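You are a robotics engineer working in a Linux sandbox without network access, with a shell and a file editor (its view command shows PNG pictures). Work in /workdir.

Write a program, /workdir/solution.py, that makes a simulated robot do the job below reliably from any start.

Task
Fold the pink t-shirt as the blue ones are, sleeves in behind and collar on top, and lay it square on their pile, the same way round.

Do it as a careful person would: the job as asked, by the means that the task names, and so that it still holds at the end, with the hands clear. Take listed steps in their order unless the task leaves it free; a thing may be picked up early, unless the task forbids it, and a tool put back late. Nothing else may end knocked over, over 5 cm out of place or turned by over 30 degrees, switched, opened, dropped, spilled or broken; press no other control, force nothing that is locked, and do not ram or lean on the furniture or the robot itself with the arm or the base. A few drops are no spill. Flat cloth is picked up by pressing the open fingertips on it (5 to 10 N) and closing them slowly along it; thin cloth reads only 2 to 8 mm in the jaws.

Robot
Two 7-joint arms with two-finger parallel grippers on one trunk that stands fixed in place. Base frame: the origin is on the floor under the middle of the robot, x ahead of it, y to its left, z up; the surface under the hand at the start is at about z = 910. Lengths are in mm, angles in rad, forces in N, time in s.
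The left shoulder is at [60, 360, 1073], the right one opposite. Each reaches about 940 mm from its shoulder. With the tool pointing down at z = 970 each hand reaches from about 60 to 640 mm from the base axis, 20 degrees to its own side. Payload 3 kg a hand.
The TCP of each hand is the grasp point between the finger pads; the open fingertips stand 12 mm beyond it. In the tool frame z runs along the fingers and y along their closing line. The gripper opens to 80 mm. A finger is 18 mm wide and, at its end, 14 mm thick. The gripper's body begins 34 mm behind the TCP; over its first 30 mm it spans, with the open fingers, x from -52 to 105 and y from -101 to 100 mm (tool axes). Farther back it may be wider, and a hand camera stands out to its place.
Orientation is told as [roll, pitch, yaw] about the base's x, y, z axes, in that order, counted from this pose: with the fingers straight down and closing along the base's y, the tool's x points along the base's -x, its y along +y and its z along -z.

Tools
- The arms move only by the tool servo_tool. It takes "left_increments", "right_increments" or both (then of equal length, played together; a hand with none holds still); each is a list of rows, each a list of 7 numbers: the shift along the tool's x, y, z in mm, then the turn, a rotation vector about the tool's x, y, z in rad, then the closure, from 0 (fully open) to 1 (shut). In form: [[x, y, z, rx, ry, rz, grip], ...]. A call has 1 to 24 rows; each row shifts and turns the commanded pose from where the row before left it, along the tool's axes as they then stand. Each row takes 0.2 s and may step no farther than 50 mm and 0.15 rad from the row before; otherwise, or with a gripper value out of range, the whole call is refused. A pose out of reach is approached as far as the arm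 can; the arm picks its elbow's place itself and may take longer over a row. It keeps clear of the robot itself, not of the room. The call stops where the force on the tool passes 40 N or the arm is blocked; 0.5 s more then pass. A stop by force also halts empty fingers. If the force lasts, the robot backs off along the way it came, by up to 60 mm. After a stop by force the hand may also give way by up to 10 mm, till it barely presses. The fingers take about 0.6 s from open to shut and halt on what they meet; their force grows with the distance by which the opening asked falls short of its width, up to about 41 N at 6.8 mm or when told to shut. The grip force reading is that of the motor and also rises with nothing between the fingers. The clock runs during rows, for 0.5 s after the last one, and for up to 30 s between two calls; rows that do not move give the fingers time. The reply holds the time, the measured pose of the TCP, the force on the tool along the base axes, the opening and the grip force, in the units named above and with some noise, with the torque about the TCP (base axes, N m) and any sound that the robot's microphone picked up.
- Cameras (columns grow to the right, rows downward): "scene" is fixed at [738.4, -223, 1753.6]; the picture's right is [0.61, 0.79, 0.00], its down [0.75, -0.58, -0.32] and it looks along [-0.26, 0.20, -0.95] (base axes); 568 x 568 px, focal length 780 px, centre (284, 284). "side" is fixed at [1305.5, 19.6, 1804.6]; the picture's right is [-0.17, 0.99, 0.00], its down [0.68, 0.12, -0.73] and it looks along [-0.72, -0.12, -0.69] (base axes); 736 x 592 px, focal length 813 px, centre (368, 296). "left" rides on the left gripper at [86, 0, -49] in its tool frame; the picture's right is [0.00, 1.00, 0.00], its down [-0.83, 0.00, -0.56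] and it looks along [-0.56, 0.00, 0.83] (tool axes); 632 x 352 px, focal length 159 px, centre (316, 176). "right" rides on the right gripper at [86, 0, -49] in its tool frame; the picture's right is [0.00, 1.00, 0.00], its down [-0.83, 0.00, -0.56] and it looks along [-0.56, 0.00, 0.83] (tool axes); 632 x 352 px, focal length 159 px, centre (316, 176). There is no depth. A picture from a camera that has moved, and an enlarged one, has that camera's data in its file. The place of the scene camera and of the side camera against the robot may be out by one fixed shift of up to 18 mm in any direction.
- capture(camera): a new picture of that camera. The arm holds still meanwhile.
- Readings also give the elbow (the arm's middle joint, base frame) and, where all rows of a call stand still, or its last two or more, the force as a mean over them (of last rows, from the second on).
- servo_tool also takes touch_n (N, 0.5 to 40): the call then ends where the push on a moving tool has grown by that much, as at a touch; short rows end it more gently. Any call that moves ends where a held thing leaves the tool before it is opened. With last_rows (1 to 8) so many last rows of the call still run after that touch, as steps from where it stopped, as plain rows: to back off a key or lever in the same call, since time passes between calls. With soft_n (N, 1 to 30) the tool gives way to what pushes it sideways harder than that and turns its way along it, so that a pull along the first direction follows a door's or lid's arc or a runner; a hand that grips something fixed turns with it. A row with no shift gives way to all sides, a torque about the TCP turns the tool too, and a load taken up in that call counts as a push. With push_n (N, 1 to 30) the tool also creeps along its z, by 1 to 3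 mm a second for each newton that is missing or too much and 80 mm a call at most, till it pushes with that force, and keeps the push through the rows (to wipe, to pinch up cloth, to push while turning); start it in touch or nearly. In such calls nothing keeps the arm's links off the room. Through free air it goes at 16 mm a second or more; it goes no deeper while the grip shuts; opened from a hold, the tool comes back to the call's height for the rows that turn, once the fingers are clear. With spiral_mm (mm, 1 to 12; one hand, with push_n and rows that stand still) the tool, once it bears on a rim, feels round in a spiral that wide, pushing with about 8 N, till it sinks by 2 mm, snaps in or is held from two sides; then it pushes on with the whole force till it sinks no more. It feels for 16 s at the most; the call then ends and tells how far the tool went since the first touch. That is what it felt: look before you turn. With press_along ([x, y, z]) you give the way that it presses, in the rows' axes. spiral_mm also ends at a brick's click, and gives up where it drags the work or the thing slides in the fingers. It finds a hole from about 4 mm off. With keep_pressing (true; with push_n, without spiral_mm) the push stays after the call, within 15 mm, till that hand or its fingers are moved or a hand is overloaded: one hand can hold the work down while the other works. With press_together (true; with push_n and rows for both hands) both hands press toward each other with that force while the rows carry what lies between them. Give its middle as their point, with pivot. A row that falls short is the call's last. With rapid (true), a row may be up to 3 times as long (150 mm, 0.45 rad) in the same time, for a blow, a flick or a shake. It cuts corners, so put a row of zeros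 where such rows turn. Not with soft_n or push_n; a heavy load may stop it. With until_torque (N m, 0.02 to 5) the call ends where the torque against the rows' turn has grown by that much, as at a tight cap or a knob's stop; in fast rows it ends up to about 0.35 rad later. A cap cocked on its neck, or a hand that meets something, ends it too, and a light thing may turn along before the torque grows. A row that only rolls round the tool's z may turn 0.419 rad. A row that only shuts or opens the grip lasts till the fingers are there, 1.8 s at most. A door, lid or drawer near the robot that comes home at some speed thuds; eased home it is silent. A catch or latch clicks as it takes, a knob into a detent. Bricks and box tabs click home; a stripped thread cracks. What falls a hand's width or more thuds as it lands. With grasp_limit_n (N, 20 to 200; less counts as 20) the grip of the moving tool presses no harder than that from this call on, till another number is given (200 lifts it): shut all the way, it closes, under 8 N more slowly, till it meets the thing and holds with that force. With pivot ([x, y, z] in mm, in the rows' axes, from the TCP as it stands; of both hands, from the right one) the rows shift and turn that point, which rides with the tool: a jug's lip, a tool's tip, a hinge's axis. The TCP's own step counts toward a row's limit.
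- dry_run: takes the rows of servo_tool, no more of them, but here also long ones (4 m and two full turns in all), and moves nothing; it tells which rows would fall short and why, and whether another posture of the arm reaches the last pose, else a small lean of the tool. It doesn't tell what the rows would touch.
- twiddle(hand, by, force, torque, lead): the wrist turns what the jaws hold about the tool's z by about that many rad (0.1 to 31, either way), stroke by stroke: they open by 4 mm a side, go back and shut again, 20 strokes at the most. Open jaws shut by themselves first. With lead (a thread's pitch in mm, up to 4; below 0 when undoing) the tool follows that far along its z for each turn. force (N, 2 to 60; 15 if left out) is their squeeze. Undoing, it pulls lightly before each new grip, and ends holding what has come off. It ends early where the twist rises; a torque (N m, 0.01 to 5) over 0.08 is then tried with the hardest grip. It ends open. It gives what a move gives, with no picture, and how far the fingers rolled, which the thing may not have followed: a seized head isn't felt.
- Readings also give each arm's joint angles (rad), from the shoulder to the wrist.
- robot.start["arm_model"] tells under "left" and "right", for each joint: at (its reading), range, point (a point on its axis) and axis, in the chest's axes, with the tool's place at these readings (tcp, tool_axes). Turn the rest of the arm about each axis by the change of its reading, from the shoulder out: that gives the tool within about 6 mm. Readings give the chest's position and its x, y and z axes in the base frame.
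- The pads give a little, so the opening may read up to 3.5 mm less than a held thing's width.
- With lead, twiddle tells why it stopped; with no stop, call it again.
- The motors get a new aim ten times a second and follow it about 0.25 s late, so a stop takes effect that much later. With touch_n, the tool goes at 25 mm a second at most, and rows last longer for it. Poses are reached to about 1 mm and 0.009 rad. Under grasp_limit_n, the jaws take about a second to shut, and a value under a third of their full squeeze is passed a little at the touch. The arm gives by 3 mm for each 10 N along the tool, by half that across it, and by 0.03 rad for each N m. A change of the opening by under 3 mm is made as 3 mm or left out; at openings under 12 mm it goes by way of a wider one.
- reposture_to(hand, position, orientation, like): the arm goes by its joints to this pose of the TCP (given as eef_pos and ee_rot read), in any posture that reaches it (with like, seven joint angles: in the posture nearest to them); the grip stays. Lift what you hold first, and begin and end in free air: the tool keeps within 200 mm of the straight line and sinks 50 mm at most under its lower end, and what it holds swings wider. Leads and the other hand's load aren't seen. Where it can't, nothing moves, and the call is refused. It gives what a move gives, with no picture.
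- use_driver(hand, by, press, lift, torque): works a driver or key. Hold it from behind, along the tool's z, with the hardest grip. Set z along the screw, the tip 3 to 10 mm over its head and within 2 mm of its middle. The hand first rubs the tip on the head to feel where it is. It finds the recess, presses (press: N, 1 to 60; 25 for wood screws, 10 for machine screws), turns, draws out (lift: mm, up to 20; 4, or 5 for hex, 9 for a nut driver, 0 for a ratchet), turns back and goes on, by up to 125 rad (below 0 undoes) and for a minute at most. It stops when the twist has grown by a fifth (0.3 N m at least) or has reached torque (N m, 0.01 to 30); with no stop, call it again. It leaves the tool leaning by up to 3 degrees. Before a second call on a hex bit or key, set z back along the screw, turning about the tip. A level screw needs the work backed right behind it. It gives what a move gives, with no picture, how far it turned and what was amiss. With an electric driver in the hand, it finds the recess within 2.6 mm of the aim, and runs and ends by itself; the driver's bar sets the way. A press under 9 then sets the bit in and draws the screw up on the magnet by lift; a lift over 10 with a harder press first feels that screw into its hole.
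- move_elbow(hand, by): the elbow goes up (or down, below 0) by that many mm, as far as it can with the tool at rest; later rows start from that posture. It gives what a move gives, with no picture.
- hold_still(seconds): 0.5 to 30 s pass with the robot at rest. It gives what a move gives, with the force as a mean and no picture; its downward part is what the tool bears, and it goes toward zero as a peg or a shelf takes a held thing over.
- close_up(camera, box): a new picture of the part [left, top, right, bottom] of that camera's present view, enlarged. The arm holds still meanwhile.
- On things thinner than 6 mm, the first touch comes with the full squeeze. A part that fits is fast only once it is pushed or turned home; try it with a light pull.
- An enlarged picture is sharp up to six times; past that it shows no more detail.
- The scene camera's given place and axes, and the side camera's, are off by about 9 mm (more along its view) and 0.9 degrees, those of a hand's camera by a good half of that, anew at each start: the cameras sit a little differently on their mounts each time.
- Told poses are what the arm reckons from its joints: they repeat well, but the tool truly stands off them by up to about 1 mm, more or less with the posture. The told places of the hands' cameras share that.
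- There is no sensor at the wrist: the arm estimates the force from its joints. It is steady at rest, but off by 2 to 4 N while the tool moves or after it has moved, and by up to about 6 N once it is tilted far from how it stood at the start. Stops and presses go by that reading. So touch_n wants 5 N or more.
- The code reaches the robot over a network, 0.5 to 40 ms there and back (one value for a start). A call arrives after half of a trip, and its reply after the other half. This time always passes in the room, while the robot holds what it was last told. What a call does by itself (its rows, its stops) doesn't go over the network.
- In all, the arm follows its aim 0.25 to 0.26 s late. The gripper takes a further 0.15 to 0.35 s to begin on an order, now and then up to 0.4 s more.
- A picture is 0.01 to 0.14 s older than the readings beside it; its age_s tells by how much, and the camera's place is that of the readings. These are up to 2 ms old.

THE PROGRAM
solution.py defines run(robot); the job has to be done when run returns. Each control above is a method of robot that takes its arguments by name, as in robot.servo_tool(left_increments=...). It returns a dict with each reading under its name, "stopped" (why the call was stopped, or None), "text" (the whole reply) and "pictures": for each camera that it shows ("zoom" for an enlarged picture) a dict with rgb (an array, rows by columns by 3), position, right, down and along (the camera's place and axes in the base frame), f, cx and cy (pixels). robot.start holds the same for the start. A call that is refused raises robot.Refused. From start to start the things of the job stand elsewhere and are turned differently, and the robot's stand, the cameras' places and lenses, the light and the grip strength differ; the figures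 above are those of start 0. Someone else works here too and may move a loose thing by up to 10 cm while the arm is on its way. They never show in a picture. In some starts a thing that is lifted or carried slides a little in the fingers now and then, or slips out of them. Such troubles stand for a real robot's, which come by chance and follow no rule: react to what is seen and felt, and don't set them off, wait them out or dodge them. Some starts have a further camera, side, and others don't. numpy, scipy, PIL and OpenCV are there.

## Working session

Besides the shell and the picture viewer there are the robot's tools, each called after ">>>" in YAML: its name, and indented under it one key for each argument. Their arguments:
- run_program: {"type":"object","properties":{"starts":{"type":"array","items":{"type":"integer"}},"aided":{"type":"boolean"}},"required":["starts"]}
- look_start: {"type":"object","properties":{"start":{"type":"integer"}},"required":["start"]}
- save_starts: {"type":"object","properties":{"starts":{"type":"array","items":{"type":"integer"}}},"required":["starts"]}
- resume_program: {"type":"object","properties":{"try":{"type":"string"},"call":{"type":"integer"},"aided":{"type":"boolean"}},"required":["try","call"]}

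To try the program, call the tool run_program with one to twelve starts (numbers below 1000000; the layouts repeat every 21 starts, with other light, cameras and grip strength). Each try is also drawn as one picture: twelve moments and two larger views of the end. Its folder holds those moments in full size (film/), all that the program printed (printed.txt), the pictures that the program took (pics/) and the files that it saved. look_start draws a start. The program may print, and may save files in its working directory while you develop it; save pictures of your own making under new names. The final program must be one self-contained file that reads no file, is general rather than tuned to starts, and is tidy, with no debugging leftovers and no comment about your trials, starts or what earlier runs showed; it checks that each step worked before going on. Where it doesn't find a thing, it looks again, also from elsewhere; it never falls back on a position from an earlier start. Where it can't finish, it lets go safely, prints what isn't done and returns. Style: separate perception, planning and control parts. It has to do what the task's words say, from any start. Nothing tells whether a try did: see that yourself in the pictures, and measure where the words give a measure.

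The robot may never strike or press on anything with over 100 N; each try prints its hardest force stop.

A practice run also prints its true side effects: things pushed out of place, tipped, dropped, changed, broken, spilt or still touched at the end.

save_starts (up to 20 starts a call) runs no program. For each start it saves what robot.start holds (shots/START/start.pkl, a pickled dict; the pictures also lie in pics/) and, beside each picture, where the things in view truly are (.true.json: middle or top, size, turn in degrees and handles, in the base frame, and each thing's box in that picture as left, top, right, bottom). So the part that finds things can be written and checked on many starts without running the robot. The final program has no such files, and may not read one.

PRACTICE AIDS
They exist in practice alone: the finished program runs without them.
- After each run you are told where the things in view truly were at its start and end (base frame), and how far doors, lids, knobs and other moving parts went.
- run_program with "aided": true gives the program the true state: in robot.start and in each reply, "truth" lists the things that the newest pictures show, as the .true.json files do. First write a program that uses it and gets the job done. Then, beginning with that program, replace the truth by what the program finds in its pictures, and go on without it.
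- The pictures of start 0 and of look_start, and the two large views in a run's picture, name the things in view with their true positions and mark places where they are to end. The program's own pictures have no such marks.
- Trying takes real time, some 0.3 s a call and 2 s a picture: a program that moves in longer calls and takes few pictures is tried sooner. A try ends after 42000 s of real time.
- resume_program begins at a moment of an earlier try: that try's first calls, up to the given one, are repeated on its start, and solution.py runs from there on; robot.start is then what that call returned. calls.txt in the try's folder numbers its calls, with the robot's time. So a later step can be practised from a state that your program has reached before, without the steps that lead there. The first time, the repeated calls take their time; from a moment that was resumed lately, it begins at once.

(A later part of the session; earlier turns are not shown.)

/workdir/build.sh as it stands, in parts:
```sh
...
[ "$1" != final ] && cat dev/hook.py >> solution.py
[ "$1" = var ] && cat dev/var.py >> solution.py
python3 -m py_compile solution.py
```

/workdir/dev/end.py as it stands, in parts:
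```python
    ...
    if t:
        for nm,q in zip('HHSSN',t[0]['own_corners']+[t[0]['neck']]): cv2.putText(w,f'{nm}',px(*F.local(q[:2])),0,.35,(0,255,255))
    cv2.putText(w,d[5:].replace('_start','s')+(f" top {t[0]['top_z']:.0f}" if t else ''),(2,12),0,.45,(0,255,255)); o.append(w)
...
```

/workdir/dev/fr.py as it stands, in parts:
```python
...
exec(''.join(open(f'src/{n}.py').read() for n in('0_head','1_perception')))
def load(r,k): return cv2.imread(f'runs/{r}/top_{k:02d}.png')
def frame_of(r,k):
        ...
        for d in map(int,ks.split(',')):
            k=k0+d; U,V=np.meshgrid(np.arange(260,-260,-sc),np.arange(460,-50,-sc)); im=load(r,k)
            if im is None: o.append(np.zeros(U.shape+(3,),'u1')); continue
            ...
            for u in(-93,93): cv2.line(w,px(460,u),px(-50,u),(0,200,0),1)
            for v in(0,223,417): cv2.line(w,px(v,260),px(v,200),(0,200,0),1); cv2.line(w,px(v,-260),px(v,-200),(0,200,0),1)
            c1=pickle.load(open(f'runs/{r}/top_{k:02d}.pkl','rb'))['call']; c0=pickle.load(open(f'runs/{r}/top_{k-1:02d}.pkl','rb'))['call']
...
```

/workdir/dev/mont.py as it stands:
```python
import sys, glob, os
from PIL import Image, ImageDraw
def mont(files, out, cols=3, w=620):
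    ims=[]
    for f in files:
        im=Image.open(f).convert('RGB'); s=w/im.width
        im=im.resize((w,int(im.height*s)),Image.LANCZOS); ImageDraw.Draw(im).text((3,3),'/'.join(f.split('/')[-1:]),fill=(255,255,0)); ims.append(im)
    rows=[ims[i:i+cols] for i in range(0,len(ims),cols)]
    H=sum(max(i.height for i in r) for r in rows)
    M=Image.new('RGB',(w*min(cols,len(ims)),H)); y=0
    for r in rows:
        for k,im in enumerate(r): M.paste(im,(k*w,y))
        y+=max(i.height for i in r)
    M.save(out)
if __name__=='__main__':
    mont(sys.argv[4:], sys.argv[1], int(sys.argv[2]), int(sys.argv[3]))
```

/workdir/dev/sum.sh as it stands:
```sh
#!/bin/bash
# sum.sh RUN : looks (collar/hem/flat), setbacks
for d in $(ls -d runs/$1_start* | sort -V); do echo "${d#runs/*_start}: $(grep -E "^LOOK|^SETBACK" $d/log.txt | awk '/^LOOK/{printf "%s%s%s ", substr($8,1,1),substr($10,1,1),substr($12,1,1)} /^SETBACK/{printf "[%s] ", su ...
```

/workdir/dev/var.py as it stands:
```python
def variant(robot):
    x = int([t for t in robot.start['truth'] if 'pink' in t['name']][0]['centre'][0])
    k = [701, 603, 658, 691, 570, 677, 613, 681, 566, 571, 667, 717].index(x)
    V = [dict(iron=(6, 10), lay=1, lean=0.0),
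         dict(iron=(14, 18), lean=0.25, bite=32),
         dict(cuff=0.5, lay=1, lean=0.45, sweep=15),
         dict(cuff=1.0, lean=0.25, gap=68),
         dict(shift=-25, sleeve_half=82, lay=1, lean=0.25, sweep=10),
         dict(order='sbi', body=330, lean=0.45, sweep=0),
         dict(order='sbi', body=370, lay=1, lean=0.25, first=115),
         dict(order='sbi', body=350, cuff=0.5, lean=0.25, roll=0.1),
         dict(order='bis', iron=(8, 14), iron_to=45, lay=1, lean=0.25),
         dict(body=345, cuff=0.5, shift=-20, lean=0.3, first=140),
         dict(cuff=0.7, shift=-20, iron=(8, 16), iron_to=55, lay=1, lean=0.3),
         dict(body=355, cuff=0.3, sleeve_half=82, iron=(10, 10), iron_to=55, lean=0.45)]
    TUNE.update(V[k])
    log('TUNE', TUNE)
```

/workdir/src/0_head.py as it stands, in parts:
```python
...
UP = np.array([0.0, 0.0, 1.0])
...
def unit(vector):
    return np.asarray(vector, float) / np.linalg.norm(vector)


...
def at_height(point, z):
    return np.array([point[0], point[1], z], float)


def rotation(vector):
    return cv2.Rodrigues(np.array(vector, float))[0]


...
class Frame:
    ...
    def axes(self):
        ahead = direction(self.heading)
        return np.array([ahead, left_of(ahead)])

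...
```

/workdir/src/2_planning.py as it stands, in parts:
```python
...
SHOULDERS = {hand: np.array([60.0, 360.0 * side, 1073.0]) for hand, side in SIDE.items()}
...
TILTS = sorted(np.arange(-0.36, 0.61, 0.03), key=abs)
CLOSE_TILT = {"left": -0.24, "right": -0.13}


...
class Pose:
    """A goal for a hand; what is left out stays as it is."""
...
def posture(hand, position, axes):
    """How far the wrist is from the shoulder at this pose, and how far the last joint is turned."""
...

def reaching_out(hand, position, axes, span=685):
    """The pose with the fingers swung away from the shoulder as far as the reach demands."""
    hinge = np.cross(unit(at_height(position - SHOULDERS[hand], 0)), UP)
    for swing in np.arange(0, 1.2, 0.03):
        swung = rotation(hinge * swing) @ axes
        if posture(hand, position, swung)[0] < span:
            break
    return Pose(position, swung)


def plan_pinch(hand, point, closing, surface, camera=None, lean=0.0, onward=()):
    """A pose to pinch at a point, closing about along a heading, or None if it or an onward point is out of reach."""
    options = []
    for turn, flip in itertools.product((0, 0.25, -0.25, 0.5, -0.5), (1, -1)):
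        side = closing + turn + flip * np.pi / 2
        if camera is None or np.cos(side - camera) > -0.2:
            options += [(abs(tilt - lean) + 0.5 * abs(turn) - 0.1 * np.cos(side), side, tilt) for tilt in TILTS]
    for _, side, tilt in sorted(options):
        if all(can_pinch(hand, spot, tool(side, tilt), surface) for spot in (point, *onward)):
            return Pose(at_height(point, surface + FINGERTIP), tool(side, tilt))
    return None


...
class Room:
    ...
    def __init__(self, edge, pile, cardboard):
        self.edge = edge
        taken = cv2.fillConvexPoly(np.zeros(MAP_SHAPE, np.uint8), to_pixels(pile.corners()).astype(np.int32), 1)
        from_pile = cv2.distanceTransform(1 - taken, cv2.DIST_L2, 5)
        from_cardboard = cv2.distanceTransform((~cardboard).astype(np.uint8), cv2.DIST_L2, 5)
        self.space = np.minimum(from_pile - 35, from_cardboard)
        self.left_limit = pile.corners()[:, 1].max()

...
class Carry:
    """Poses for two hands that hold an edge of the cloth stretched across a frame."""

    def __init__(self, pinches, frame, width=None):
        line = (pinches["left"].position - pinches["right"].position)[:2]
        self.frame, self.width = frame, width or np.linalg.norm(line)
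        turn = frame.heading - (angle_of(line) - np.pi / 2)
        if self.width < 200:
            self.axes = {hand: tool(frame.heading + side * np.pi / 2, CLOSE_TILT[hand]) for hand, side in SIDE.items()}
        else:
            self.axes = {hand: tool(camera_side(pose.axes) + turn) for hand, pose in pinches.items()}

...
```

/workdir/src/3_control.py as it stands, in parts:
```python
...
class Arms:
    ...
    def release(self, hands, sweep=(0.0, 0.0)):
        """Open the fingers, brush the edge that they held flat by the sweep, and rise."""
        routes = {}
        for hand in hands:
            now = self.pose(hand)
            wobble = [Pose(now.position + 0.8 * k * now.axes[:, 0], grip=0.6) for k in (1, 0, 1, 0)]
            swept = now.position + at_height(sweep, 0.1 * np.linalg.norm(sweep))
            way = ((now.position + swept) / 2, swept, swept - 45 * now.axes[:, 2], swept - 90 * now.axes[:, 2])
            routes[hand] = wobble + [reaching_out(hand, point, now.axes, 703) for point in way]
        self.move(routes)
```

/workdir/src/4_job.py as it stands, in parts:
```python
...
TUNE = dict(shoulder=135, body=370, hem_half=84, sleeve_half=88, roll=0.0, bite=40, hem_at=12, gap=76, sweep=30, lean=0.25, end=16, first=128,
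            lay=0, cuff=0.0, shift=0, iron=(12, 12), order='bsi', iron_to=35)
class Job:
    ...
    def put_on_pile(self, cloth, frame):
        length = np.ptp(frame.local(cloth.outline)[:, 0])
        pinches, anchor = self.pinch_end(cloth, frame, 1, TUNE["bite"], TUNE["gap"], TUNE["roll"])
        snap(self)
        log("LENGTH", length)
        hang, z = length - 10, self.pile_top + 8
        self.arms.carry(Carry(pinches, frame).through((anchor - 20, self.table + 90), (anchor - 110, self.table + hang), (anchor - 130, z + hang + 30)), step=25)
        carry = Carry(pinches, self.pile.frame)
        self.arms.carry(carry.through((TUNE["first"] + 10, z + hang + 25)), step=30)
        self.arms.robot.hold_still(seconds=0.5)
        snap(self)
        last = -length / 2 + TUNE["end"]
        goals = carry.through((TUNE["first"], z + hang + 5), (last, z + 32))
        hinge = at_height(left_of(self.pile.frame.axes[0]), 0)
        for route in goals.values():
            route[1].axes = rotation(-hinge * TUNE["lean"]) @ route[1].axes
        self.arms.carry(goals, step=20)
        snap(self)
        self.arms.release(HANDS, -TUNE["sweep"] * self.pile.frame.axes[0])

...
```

```bash
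cd /workdir && python3 - <<'E'
p=open('src/2_planning.py').read()
a=p.index("def reaching_out"); b=p.index("def plan_pinch")
p=p[:a]+'''def reaching_out(hand, position, axes, span=685):
    """The pose with the fingers swung away from the shoulder, or toward it, as far as the reach demands."""
    hinge = np.cross(unit(at_height(position - SHOULDERS[hand], 0)), UP) * np.sign(posture(hand, position, axes)[0] - 400)
    for swing in np.arange(0, 1.2, 0.03):
        swung = rotation(hinge * swing) @ axes
        if 218 < posture(hand, position, swung)[0] < span:
            break
    return Pose(position, swung)


'''+p[b:]
p=p.replace('''CLOSE_TILT = {"left": -0.24, "right": -0.13}
''','''CLOSE_TILTS = {"left": -0.24, "right": -0.13}
PILE_TILTS = {"left": -0.14, "right": -0.2}
''')
p=p.replace("def __init__(self, pinches, frame, width=None):","def __init__(self, pinches, frame, width=None, tilts=CLOSE_TILTS):").replace("CLOSE_TILT[hand]","tilts[hand]")
open('src/2_planning.py','w').write(p)
s=open('src/4_job.py').read()
s=s.replace("carry = Carry(pinches, self.pile.frame)\n","carry = Carry(pinches, self.pile.frame, tilts=PILE_TILTS)\n")
s=s.replace('''        for route in goals.values():
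            route[1].axes = rotation(-hinge * TUNE["lean"]) @ route[1].axes
''','''        for hand, route in goals.items():
            route[1] = reaching_out(hand, route[1].position, rotation(-hinge * TUNE["lean"]) @ route[1].axes)
''')
open('src/4_job.py','w').write(s)
c=open('src/3_control.py').read()
c=c.replace("way = ((now.position + swept) / 2, swept, swept - 45 * now.axes[:, 2], swept - 90 * now.axes[:, 2])","way = ((now.position + swept) / 2, swept, swept - 45 * now.axes[:, 2], swept - 45 * now.axes[:, 2] + 45 * UP)")
open('src/3_control.py','w').write(c)
v=open('dev/var.py').read()
a=v.index("    V = ["); b=v.index("    TUNE.update")
v=v[:a]+'''    V = [dict(iron=(6, 10), lay=1, lean=0.4),
         dict(iron=(14, 18), lean=0.0, bite=32),
         dict(cuff=0.5, lay=1, lean=0.0, sweep=15),
         dict(cuff=1.0, lean=0.0, gap=68),
         dict(shift=-25, sleeve_half=82, lay=1, lean=0.3, sweep=10),
         dict(order='sbi', body=330, lean=0.0, sweep=0),
         dict(order='sbi', body=370, lay=1, lean=0.0, first=115),
         dict(order='sbi', body=350, cuff=0.5, lean=0.4, roll=0.1),
         dict(order='bis', iron=(8, 14), iron_to=45, lay=1, lean=0.0),
         dict(body=345, cuff=0.5, shift=-20, lean=0.2, first=140),
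         dict(cuff=0.7, shift=-20, iron=(8, 16), iron_to=55, lay=1, lean=0.0),
         dict(body=355, cuff=0.3, sleeve_half=82, iron=(10, 10), iron_to=55, lean=0.0)]
'''+v[b:]
open('dev/var.py','w').write(v)
E
V=1 python3 dev/mock.py 016_start9 3,3,4,5,6,6,7,8 "lean=0.0" | tail -5 | cut -c1-250; python3 dev/mock.py 016_start11 3,3,6,7,8,8,9,10 "lean=0.0,lay=1" "order='sbi',cuff=1" | cut -c1-250;  ./build.sh var
```

```text
carry put_on_pile l [ 390 -129 1203] z[ 0.09 -0.22 -0.97] r [ 449 -269 1203] z[-0.05  0.12 -0.99]
carry put_on_pile l [ 552  281 1198] z[ 0.02 -0.14 -0.99] r [ 574  131 1198] z[-0.03  0.2  -0.98]
carry put_on_pile l [318 247 985] z[-0.01 -0.13 -0.99] r [339  97 985] z[-0.03  0.2  -0.98]
release put_on_pile l [ 288  249 1078] z[-0.01 -0.13 -0.99] r [ 311   84 1077] z[-0.03  0.2  -0.98]
lean=0.0 rows 473 out of reach [('right', (np.int64(550), np.int64(-300), np.int64(1050)), 474), ('right', (np.int64(750), np.int64(-100), np.int64(1000)), 710)]
lean=0.0,lay=1 rows 470 out of reach []
order='sbi',cuff=1 rows 467 out of reach []
```

>>> run_program:
  starts: [0,1,2,3,4,5,6,8,9,10,11,18]
  aided: true

```text
start 0: the program ran to its end; ended at 243 s after 147 calls; force stops 0; side effects: none; picture: runs/017_start0/film.png
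truly, at the start (base frame, mm): pink t-shirt middle [701.0, -168.0, 944.0], its own corners (two of the hem, then the upper outer ends) [[637.0, -171.0, 912.0], [693.0, -163.0, 911.0], [741.0, -261.0, 911.0], [653.0, -99.0, 911.0]], the middle of its top edge [791.0, -180.0, 911.0], 20% lying open; folded blue t-shirt middle [497.0, 97.0, 941.0], turned -83.0 degrees; folded blue t-shirt middle [509.0, 106.0, 920.0], turned -86.0 degrees
truly, at the end (base frame, mm): pink t-shirt middle [482.0, 103.0, 967.0], its own corners (two of the hem, then the upper outer ends) [[548.0, 146.0, 960.0], [562.0, 70.0, 959.0], [537.0, 61.0, 960.0], [472.0, 161.0, 972.0]], the middle of its top edge [597.0, 141.0, 953.0], 29% lying open; folded blue t-shirt middle [496.0, 97.0, 941.0], turned -83.0 degrees; folded blue t-shirt middle [507.0, 106.0, 920.0], turned -86.0 degrees

start 1: the program ran to its end; ended at 207 s after 133 calls; force stops 0; side effects: none; picture: runs/017_start1/film.png
truly, at the start (base frame, mm): pink t-shirt middle [603.0, -62.0, 944.0], its own corners (two of the hem, then the upper outer ends) [[543.0, -40.0, 912.0], [598.0, -54.0, 911.0], [605.0, -163.0, 911.0], [585.0, 20.0, 911.0]], the middle of its top edge [682.0, -107.0, 911.0], 20% lying open; folded blue t-shirt middle [429.0, 201.0, 941.0], turned -96.0 degrees; folded blue t-shirt middle [439.0, 198.0, 920.0], turned -99.0 degrees
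truly, at the end (base frame, mm): pink t-shirt middle [403.0, 206.0, 966.0], its own corners (two of the hem, then the upper outer ends) [[483.0, 289.0, 954.0], [441.0, 121.0, 971.0], [456.0, 212.0, 965.0], [441.0, 180.0, 971.0]], the middle of its top edge [524.0, 203.0, 954.0], 32% lying open; folded blue t-shirt middle [416.0, 203.0, 941.0], turned -95.0 degrees; folded blue t-shirt middle [426.0, 202.0, 920.0], turned -98.0 degrees

start 2: the program ran to its end; ended at 276 s after 163 calls; force stops 0; side effects: none; picture: runs/017_start2/film.png
truly, at the start (base frame, mm): pink t-shirt middle [658.0, -101.0, 944.0], its own corners (two of the hem, then the upper outer ends) [[595.0, -93.0, 912.0], [651.0, -94.0, 911.0], [682.0, -199.0, 911.0], [622.0, -25.0, 911.0]], the middle of its top edge [745.0, -128.0, 911.0], 20% lying open; folded blue t-shirt middle [424.0, 166.0, 941.0], turned -88.0 degrees; folded blue t-shirt middle [434.0, 171.0, 920.0], turned -91.0 degrees
truly, at the end (base frame, mm): pink t-shirt middle [391.0, 174.0, 967.0], its own corners (two of the hem, then the upper outer ends) [[463.0, 200.0, 959.0], [449.0, 120.0, 964.0], [428.0, 211.0, 966.0], [407.0, 175.0, 979.0]], the middle of its top edge [514.0, 188.0, 953.0], 29% lying open; folded blue t-shirt middle [415.0, 165.0, 941.0], turned -88.0 degrees; folded blue t-shirt middle [425.0, 170.0, 920.0], turned -91.0 degrees

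start 3: the program ran to its end; ended at 280 s after 158 calls; force stops 0; side effects: none; picture: runs/017_start3/film.png
truly, at the start (base frame, mm): pink t-shirt middle [691.0, -59.0, 944.0], its own corners (two of the hem, then the upper outer ends) [[628.0, -65.0, 912.0], [683.0, -54.0, 911.0], [737.0, -149.0, 911.0], [640.0, 8.0, 911.0]], the middle of its top edge [782.0, -66.0, 911.0], 20% lying open; folded blue t-shirt middle [461.0, 197.0, 941.0], turned -88.0 degrees; folded blue t-shirt middle [471.0, 202.0, 920.0], turned -91.0 degrees
truly, at the end (base frame, mm): pink t-shirt middle [422.0, 194.0, 967.0], its own corners (two of the hem, then the upper outer ends) [[492.0, 246.0, 959.0], [484.0, 145.0, 966.0], [438.0, 94.0, 947.0], [360.0, 292.0, 948.0]], the middle of its top edge [554.0, 200.0, 953.0], 31% lying open; folded blue t-shirt middle [439.0, 197.0, 941.0], turned -87.0 degrees; folded blue t-shirt middle [450.0, 202.0, 920.0], turned -90.0 degrees

start 4: the program ran to its end; ended at 205 s after 110 calls; force stops 0; side effects: child tee is still touched; picture: runs/017_start4/film.png
truly, at the start (base frame, mm): pink t-shirt middle [570.0, -149.0, 944.0], its own corners (two of the hem, then the upper outer ends) [[507.0, -141.0, 912.0], [563.0, -142.0, 911.0], [594.0, -247.0, 911.0], [534.0, -73.0, 911.0]], the middle of its top edge [657.0, -176.0, 911.0], 20% lying open; folded blue t-shirt middle [501.0, 103.0, 941.0], turned -87.0 degrees; folded blue t-shirt middle [512.0, 108.0, 920.0], turned -90.0 degrees
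truly, at the end (base frame, mm): pink t-shirt middle [512.0, -250.0, 920.0], its own corners (two of the hem, then the upper outer ends) [[677.0, -159.0, 925.0], [686.0, -195.0, 934.0], [441.0, -277.0, 941.0], [440.0, -270.0, 931.0]], the middle of its top edge [343.0, -325.0, 912.0], 45% lying open; folded blue t-shirt middle [501.0, 103.0, 941.0], turned -87.0 degrees; folded blue t-shirt middle [512.0, 108.0, 920.0], turned -90.0 degrees; scrap cardboard sheet middle [950.0, -50.0, 912.0], turned 94.0 degrees
Not done: a move was stopped: stopped in row 2 (left hand): the arm was blocked (arm near the other arm); the commanded pose is now the measured one

start 5: the program ran to its end; ended at 226 s after 144 calls; force stops 0; side effects: none; picture: runs/017_start5/film.png
truly, at the start (base frame, mm): pink t-shirt middle [677.0, -55.0, 944.0], its own corners (two of the hem, then the upper outer ends) [[613.0, -61.0, 912.0], [668.0, -50.0, 911.0], [722.0, -145.0, 911.0], [625.0, 12.0, 911.0]], the middle of its top edge [767.0, -61.0, 911.0], 21% lying open; folded blue t-shirt middle [435.0, 192.0, 941.0], turned -87.0 degrees; folded blue t-shirt middle [446.0, 198.0, 920.0], turned -89.0 degrees
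truly, at the end (base frame, mm): pink t-shirt middle [417.0, 184.0, 970.0], its own corners (two of the hem, then the upper outer ends) [[435.0, 287.0, 944.0], [450.0, 109.0, 960.0], [451.0, 154.0, 954.0], [492.0, 230.0, 954.0]], the middle of its top edge [551.0, 147.0, 948.0], 30% lying open; folded blue t-shirt middle [430.0, 191.0, 941.0], turned -87.0 degrees; folded blue t-shirt middle [441.0, 196.0, 920.0], turned -90.0 degrees

start 6: the program ran to its end; ended at 287 s after 179 calls; force stops 0; side effects: none; picture: runs/017_start6/film.png
truly, at the start (base frame, mm): pink t-shirt middle [613.0, -85.0, 944.0], its own corners (two of the hem, then the upper outer ends) [[551.0, -74.0, 912.0], [607.0, -78.0, 911.0], [633.0, -184.0, 911.0], [582.0, -7.0, 911.0]], the middle of its top edge [699.0, -116.0, 911.0], 20% lying open; folded blue t-shirt middle [480.0, 158.0, 941.0], turned -88.0 degrees; folded blue t-shirt middle [490.0, 162.0, 920.0], turned -91.0 degrees
truly, at the end (base frame, mm): pink t-shirt middle [449.0, 156.0, 967.0], its own corners (two of the hem, then the upper outer ends) [[508.0, 225.0, 968.0], [531.0, 101.0, 953.0], [448.0, 138.0, 973.0], [494.0, 132.0, 977.0]], the middle of its top edge [564.0, 155.0, 953.0], 29% lying open; folded blue t-shirt middle [473.0, 158.0, 941.0], turned -89.0 degrees; folded blue t-shirt middle [483.0, 162.0, 920.0], turned -91.0 degrees

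start 8: the program ran to its end; ended at 261 s after 159 calls; force stops 0; side effects: none; picture: runs/017_start8/film.png
truly, at the start (base frame, mm): pink t-shirt middle [681.0, -118.0, 944.0], its own corners (two of the hem, then the upper outer ends) [[621.0, -141.0, 912.0], [671.0, -116.0, 911.0], [748.0, -194.0, 911.0], [613.0, -68.0, 911.0]], the middle of its top edge [770.0, -101.0, 911.0], 20% lying open; folded blue t-shirt middle [542.0, 153.0, 941.0], turned -92.0 degrees; folded blue t-shirt middle [552.0, 155.0, 920.0], turned -95.0 degrees
truly, at the end (base frame, mm): pink t-shirt middle [505.0, 151.0, 967.0], its own corners (two of the hem, then the upper outer ends) [[579.0, 222.0, 968.0], [549.0, 86.0, 955.0], [548.0, 109.0, 956.0], [543.0, 201.0, 966.0]], the middle of its top edge [632.0, 131.0, 953.0], 30% lying open; folded blue t-shirt middle [536.0, 153.0, 941.0], turned -92.0 degrees; folded blue t-shirt middle [546.0, 154.0, 920.0], turned -95.0 degrees

start 9: the program ran to its end; ended at 232 s after 149 calls; force stops 0; side effects: none; picture: runs/017_start9/film.png
truly, at the start (base frame, mm): pink t-shirt middle [566.0, -47.0, 944.0], its own corners (two of the hem, then the upper outer ends) [[505.0, -26.0, 912.0], [560.0, -39.0, 911.0], [570.0, -148.0, 911.0], [546.0, 35.0, 911.0]], the middle of its top edge [645.0, -90.0, 911.0], 20% lying open; folded blue t-shirt middle [426.0, 185.0, 941.0], turned -82.0 degrees; folded blue t-shirt middle [438.0, 196.0, 920.0], turned -84.0 degrees
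truly, at the end (base frame, mm): pink t-shirt middle [380.0, 187.0, 962.0], its own corners (two of the hem, then the upper outer ends) [[467.0, 221.0, 960.0], [457.0, 140.0, 956.0], [413.0, 209.0, 963.0], [330.0, 347.0, 919.0]], the middle of its top edge [500.0, 210.0, 954.0], 34% lying open; folded blue t-shirt middle [421.0, 184.0, 941.0], turned -82.0 degrees; folded blue t-shirt middle [433.0, 195.0, 920.0], turned -84.0 degrees

start 10: the program ran to its end; ended at 228 s after 137 calls; force stops 0; side effects: none; picture: runs/017_start10/film.png
truly, at the start (base frame, mm): pink t-shirt middle [571.0, 45.0, 944.0], its own corners (two of the hem, then the upper outer ends) [[508.0, 38.0, 912.0], [563.0, 50.0, 911.0], [618.0, -44.0, 911.0], [519.0, 111.0, 911.0]], the middle of its top edge [662.0, 40.0, 911.0], 20% lying open; folded blue t-shirt middle [457.0, 302.0, 941.0], turned -93.0 degrees; folded blue t-shirt middle [467.0, 302.0, 920.0], turned -95.0 degrees
truly, at the end (base frame, mm): pink t-shirt middle [432.0, 312.0, 965.0], its own corners (two of the hem, then the upper outer ends) [[522.0, 357.0, 960.0], [505.0, 272.0, 965.0], [473.0, 332.0, 967.0], [467.0, 302.0, 972.0]], the middle of its top edge [546.0, 322.0, 953.0], 29% lying open; folded blue t-shirt middle [445.0, 302.0, 941.0], turned -94.0 degrees; folded blue t-shirt middle [455.0, 301.0, 920.0], turned -96.0 degrees

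start 11: the program ran to its end; ended at 244 s after 152 calls; force stops 0; side effects: none; picture: runs/017_start11/film.png
truly, at the start (base frame, mm): pink t-shirt middle [667.0, 33.0, 944.0], its own corners (two of the hem, then the upper outer ends) [[607.0, 56.0, 912.0], [662.0, 41.0, 911.0], [667.0, -68.0, 911.0], [650.0, 116.0, 911.0]], the middle of its top edge [745.0, -13.0, 911.0], 20% lying open; folded blue t-shirt middle [407.0, 303.0, 941.0], turned -89.0 degrees; folded blue t-shirt middle [417.0, 307.0, 920.0], turned -91.0 degrees
truly, at the end (base frame, mm): pink t-shirt middle [375.0, 302.0, 965.0], its own corners (two of the hem, then the upper outer ends) [[445.0, 365.0, 956.0], [457.0, 248.0, 959.0], [402.0, 279.0, 957.0], [426.0, 278.0, 975.0]], the middle of its top edge [484.0, 311.0, 953.0], 30% lying open; folded blue t-shirt middle [398.0, 304.0, 941.0], turned -88.0 degrees; folded blue t-shirt middle [408.0, 309.0, 920.0], turned -90.0 degrees

start 18: the program ran to its end; ended at 232 s after 143 calls; force stops 0; side effects: none; picture: runs/017_start18/film.png
truly, at the start (base frame, mm): pink t-shirt middle [717.0, -72.0, 944.0], its own corners (two of the hem, then the upper outer ends) [[655.0, -60.0, 912.0], [711.0, -65.0, 911.0], [736.0, -171.0, 911.0], [686.0, 6.0, 911.0]], the middle of its top edge [802.0, -103.0, 911.0], 20% lying open; folded blue t-shirt middle [536.0, 206.0, 941.0], turned -87.0 degrees; folded blue t-shirt middle [547.0, 212.0, 920.0], turned -90.0 degrees
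truly, at the end (base frame, mm): pink t-shirt middle [498.0, 202.0, 968.0], its own corners (two of the hem, then the upper outer ends) [[567.0, 270.0, 953.0], [554.0, 186.0, 962.0], [527.0, 239.0, 977.0], [547.0, 163.0, 978.0]], the middle of its top edge [624.0, 196.0, 953.0], 30% lying open; folded blue t-shirt middle [527.0, 205.0, 941.0], turned -88.0 degrees; folded blue t-shirt middle [538.0, 210.0, 920.0], turned -90.0 degrees
```

```bash
cd /workdir; dev/sum.sh 017; grep -h LENGTH runs/017_start*/log.txt | tr '\n' ' '; sed -i "s/for nm,q in zip('HHSSN',t\[0\]\['own_corners'\]+\[t\[0\]\['neck'\]\])/for nm,q in zip('HHSSN',t[0].get('own_corners',t[0].get('corners'))+[t[0]['neck']])/" dev/end.py; python3 dev/end.py 017 4 1.0
```

```text
0: FFF TFF TFF FTF TTT TFF TFF TFF TFF TFF  0 
1: FFF TFF FTF TTT TFF TFF TFF TFF FFF  0 
2: FFF TFF TFF FTF TTF TTT TFF TFF TFF TFF TFF  0 
3: FFF TFF TFF FTF TFF TTT TFF TFF TFF TFF FFF  0 
4: FFF TFF FTF TTT TFF TFF [a move fell short] TFF [a move fell short] TFF TFF  2 Not done: a move was stopped: stopped in row 2 (left hand): the arm was blocked (arm near the other 
5: FFF TFF TFF TTF TTT TFF TFF TFF TFF FFF  0 
6: FFF TFF FTF TTF FTF TTF TTT TFF TFF TFF TFF TFF  0 
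8: FFF TFF TFF TTF FTF TTT TTF TFF TFF FFF TFF  0 
9: FFF TFF TTF TTF TTT TFF TFF TFF TFF TFF  0 
10: FFF TFF FTF TTT TFF TFF TFF TFF TFF  0 
11: FFF TFF FTF TTF TTT TFF TFF TFF TFF TFF  0 
18: FFF TFF TFF FTF TTT TFF TFF TFF TFF TFF  1 
LENGTH 218.23945127082234 LENGTH 220.60262117030535 LENGTH 215.05676335859718 LENGTH 219.88100304787633 LENGTH 221.75150586609445 LENGTH 221.8071275367646 LENGTH 222.20352469168813 LENGTH 233.26278937361164 LENGTH 220.0528112940229 LENGTH 228.70199368821912 LENGTH 227.5194911380739 
```

View /workdir/tmp/a.png

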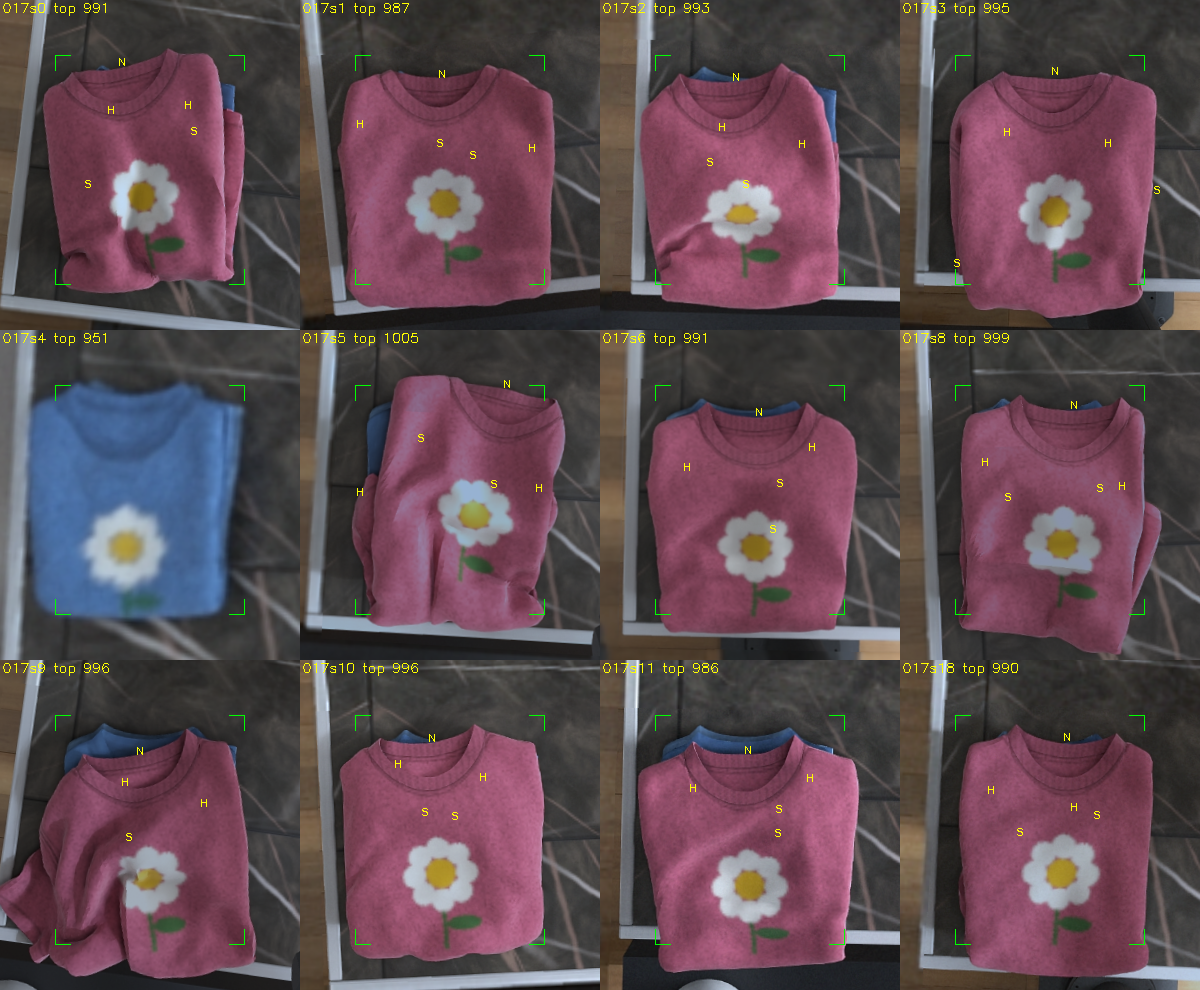

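```bash
cd /workdir && sed -i 's/np.arange(260,-260,-sc)/np.arange(HW,-HW,-sc)/; s/(260-u)/(HW-u)/; s/^def load/import os; HW=int(os.environ.get("HW",260))\ndef load/; s/px(v,260),px(v,200)/px(v,HW),px(v,HW-30)/; s/px(v,-260),px(v,-200)/px(v,-HW),px(v,30-HW)/' dev/fr.py; HW=150 python3 dev/fr.py 9 1.7 017s0:2,3,4 017s1:2,3,4 017s2:2,3,4 017s3:2,3,4 017s4:2,3,5 017s5:2,3,4 017s6:2,3,4 017s8:2,3,4 017s9:2,3,4 017s10:2,3,4 017s11:2,3,4 017s18:2,3,4; grep -B3 -A1 "SETBACK\|blocked" runs/017_start4/log.txt | cut -c1-330; grep "out of reach" runs/017_start18/log.txt | cut -c1-400
```

```text
86[look_at_shirt/look] t=168.2 w=2426  |l [429, 340, 1250] F[-1, -1, -1] 31.6 |r [458, -240, 1294] F[0, -2, -2] 79.7 
LOOK 6 call 89 area 72751 collar True hem False flat False {'collar': 173, 'side': 0, 'corner': 0, 'hem': 0} -inf (0.49, 951.0)
90[brush_side/hover] t=174.8 w=2439  |l [515, -117, 1077] F[0, -2, -2] 31.6 |r [429, -520, 1251] F[1, 0, -1] 79.7 ['left hand out of reach, approached as far as the arm can: row 12 (row 12: joint 7 at its end (1 is at the shoulder); short by 10.0 mm and 0.07 rad)']
SETBACK a move fell short
91[look_at_shirt/look] t=177.8 w=2444  |l [430, 340, 1250] F[0, -3, 0] 49.6 |r [478, -243, 1296] F[-1, -1, -1] 79.7 
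LOOK 7 call 94 area 72757 collar True hem False flat False {'collar': 173, 'side': 0, 'corner': 0, 'hem': 0} -inf (0.49, 951.0)
95[brush_side/hover] t=181.4 w=2453  |l [520, -115, 1076] F[1, 0, 0] 49.6 |r [429, -520, 1249] F[0, 1, -1] 79.7 ['left hand out of reach, approached as far as the arm can: row 12 (row 12: joint 7 at its end (1 is at the shoulder); short by 10.0 mm and 0.07 rad)']
SETBACK a move fell short
96[look_at_shirt/look] t=185.2 w=2459  |l [431, 339, 1249] F[0, 0, -1] 49.6 |r [479, -244, 1297] F[1, 1, -1] 79.7 
--
107[take/pinch] t=199.3 w=2535  |l [684, -104, 936] F[1, -1, 0] 49.6 |r [729, -227, 936] F[0, 0, -1] 50.0 
108[take/pinch] t=200.4 w=2562  |l [684, -106, 929] F[0, 0, 1] 49.6 |r [728, -227, 927] F[-1, 1, 2] 49.8 
109[take/pinch] t=204.0 w=2641  |l [664, -115, 926] F[3, -1, 7] 5.3 |r [708, -234, 925] F[1, 2, 7] 7.8 ['the right forearm leant on something, up to 5 N']
110[fold_in_half/carry] t=204.9 w=2669 stopped in row 2 (left hand): the arm was blocked (arm near the other arm); the commanded pose is now the measured one |l [660, -116, 931] F[-1, -1, 3] 4.9 |r [705, -235, 934] F[0, 1, 0] 6.3 ['stops so far: 1', 'stopped in row 2 (left hand): the arm was blocked (arm near the other arm); the
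109[take/hover] t=186.7 w=2442  |l [764, 6, 1004] F[1, 1, 0] 49.6 |r [825, -158, 1020] F[4, 0, 1] 50.0 ['right hand out of reach, approached as far as the arm can: row 7 (row 7: the arm is stretched; short by 20.0 mm and 0.07 rad)']
```

View /workdir/tmp/a.png

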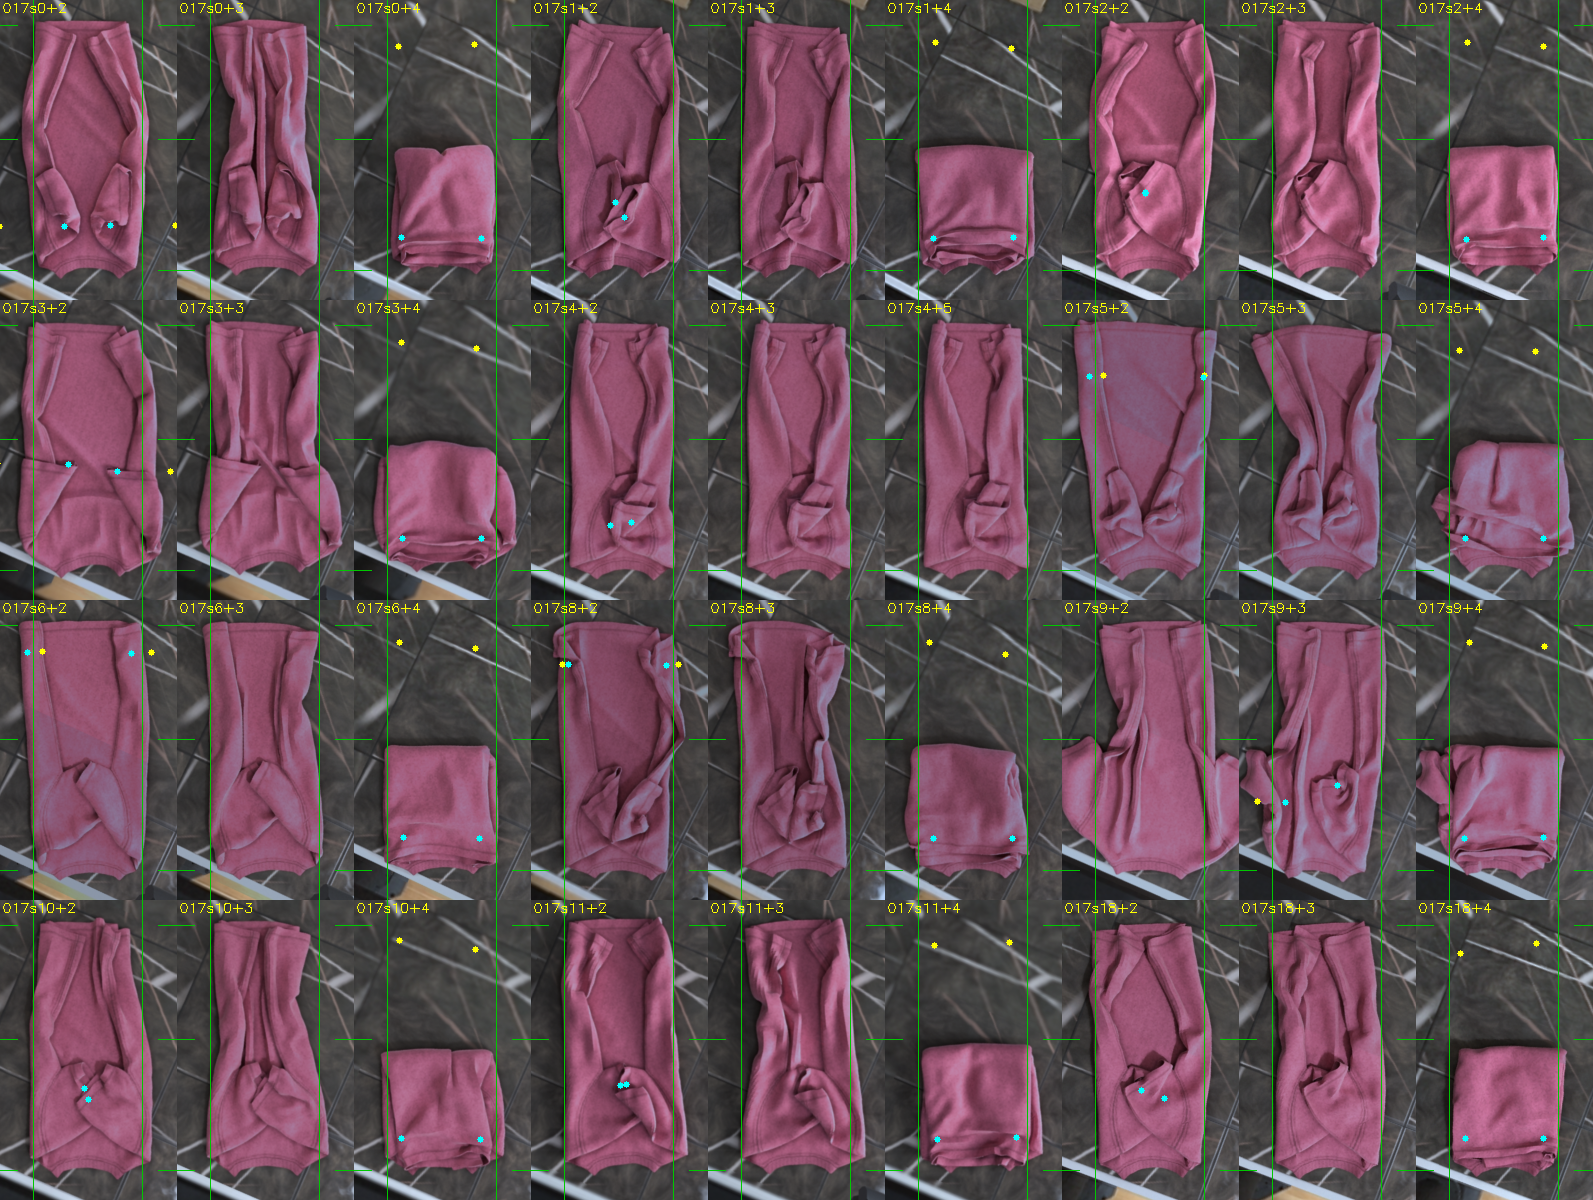

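```bash
cd /workdir && for s in 0 2 3 4 6 8 9 11; do grep LOOK runs/017_start$s/log.txt | sed -n '3,/flat True/p' | awk -v s=$s '{print s,$2,$6,$8,$10,$12,$14,$16,$18,$20,$21}' ; done | tr '\n' ';'; python3 dev/seq.py 230 6 620 runs/017_start0/top_05.png runs/017_start2/top_{05,06}.png runs/017_start3/top_{05,06}.png runs/017_start4/top_04.png runs/017_start6/top_{04,05,06,07}.png runs/017_start8/top_{05,06}.png runs/017_start9/top_{04,05}.png runs/017_start11/top_{04,05}.png runs/017_start1/top_04.png runs/017_start10/top_04.png; cp tmp/a.png tmp/b.png; python3 dev/mont.py tmp/a.png 4 400 runs/017_start{1,18,10,6}/snap{1,2,3,4}_r.png
```

```text
0 3 58742 True False False 98, 194, 214, 189} 40.0;0 4 116627 False True False 312, 355, 0, 0} -inf;0 5 140939 True True True 5, 5, 5, 2} 198.0;2 3 57412 True False False 395, 210, 24, 38} -inf;2 4 108178 False True False 0, 185, 55, 25} -inf;2 5 131766 True True False 7, 14, 30, 6} 189.0;2 6 140441 True True True 7, 2, 11, 3} 216.0;3 3 57996 True False False 87, 185, 203, 173} 55.0;3 4 103886 False True False 102, 30, 50, 19} 149.0;3 5 134662 True False False 11, 19, 43, 22} 210.0;3 6 138436 True True True 9, 3, 5, 8} 206.0;4 3 116362 False True False 54, 16, 39, 35} 188.0;4 4 140726 True True True 5, 4, 4, 3} 193.0;6 3 103935 False True False 107, 29, 37, 16} 179.0;6 4 136325 True True False 5, 2, 7, 2} 186.0;6 5 123827 False True False 71, 4, 6, 5} 172.0;6 6 137334 True True False 6, 1, 4, 4} 188.0;6 7 142933 True True True 6, 3, 8, 4} 201.0;8 3 58041 True False False 57, 193, 214, 187} 82.0;8 4 112886 True True False 53, 14, 24, 25} 193.0;8 5 139556 False True False 32, 2, 8, 5} 235.0;8 6 138488 True True True 2, 5, 15, 5} 191.0;9 3 106185 True True False 0, 237, 190, 131} -inf;9 4 137487 True True False 5, 10, 24, 4} 190.0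;9 5 140988 True True True 8, 7, 6, 3} 203.0;11 3 107382 False True False 110, 29, 39, 20} 183.0;11 4 139082 True True False 5, 4, 4, 5} 183.0;11 5 148299 True True True 3, 3, 9, 4} 243.0;
```

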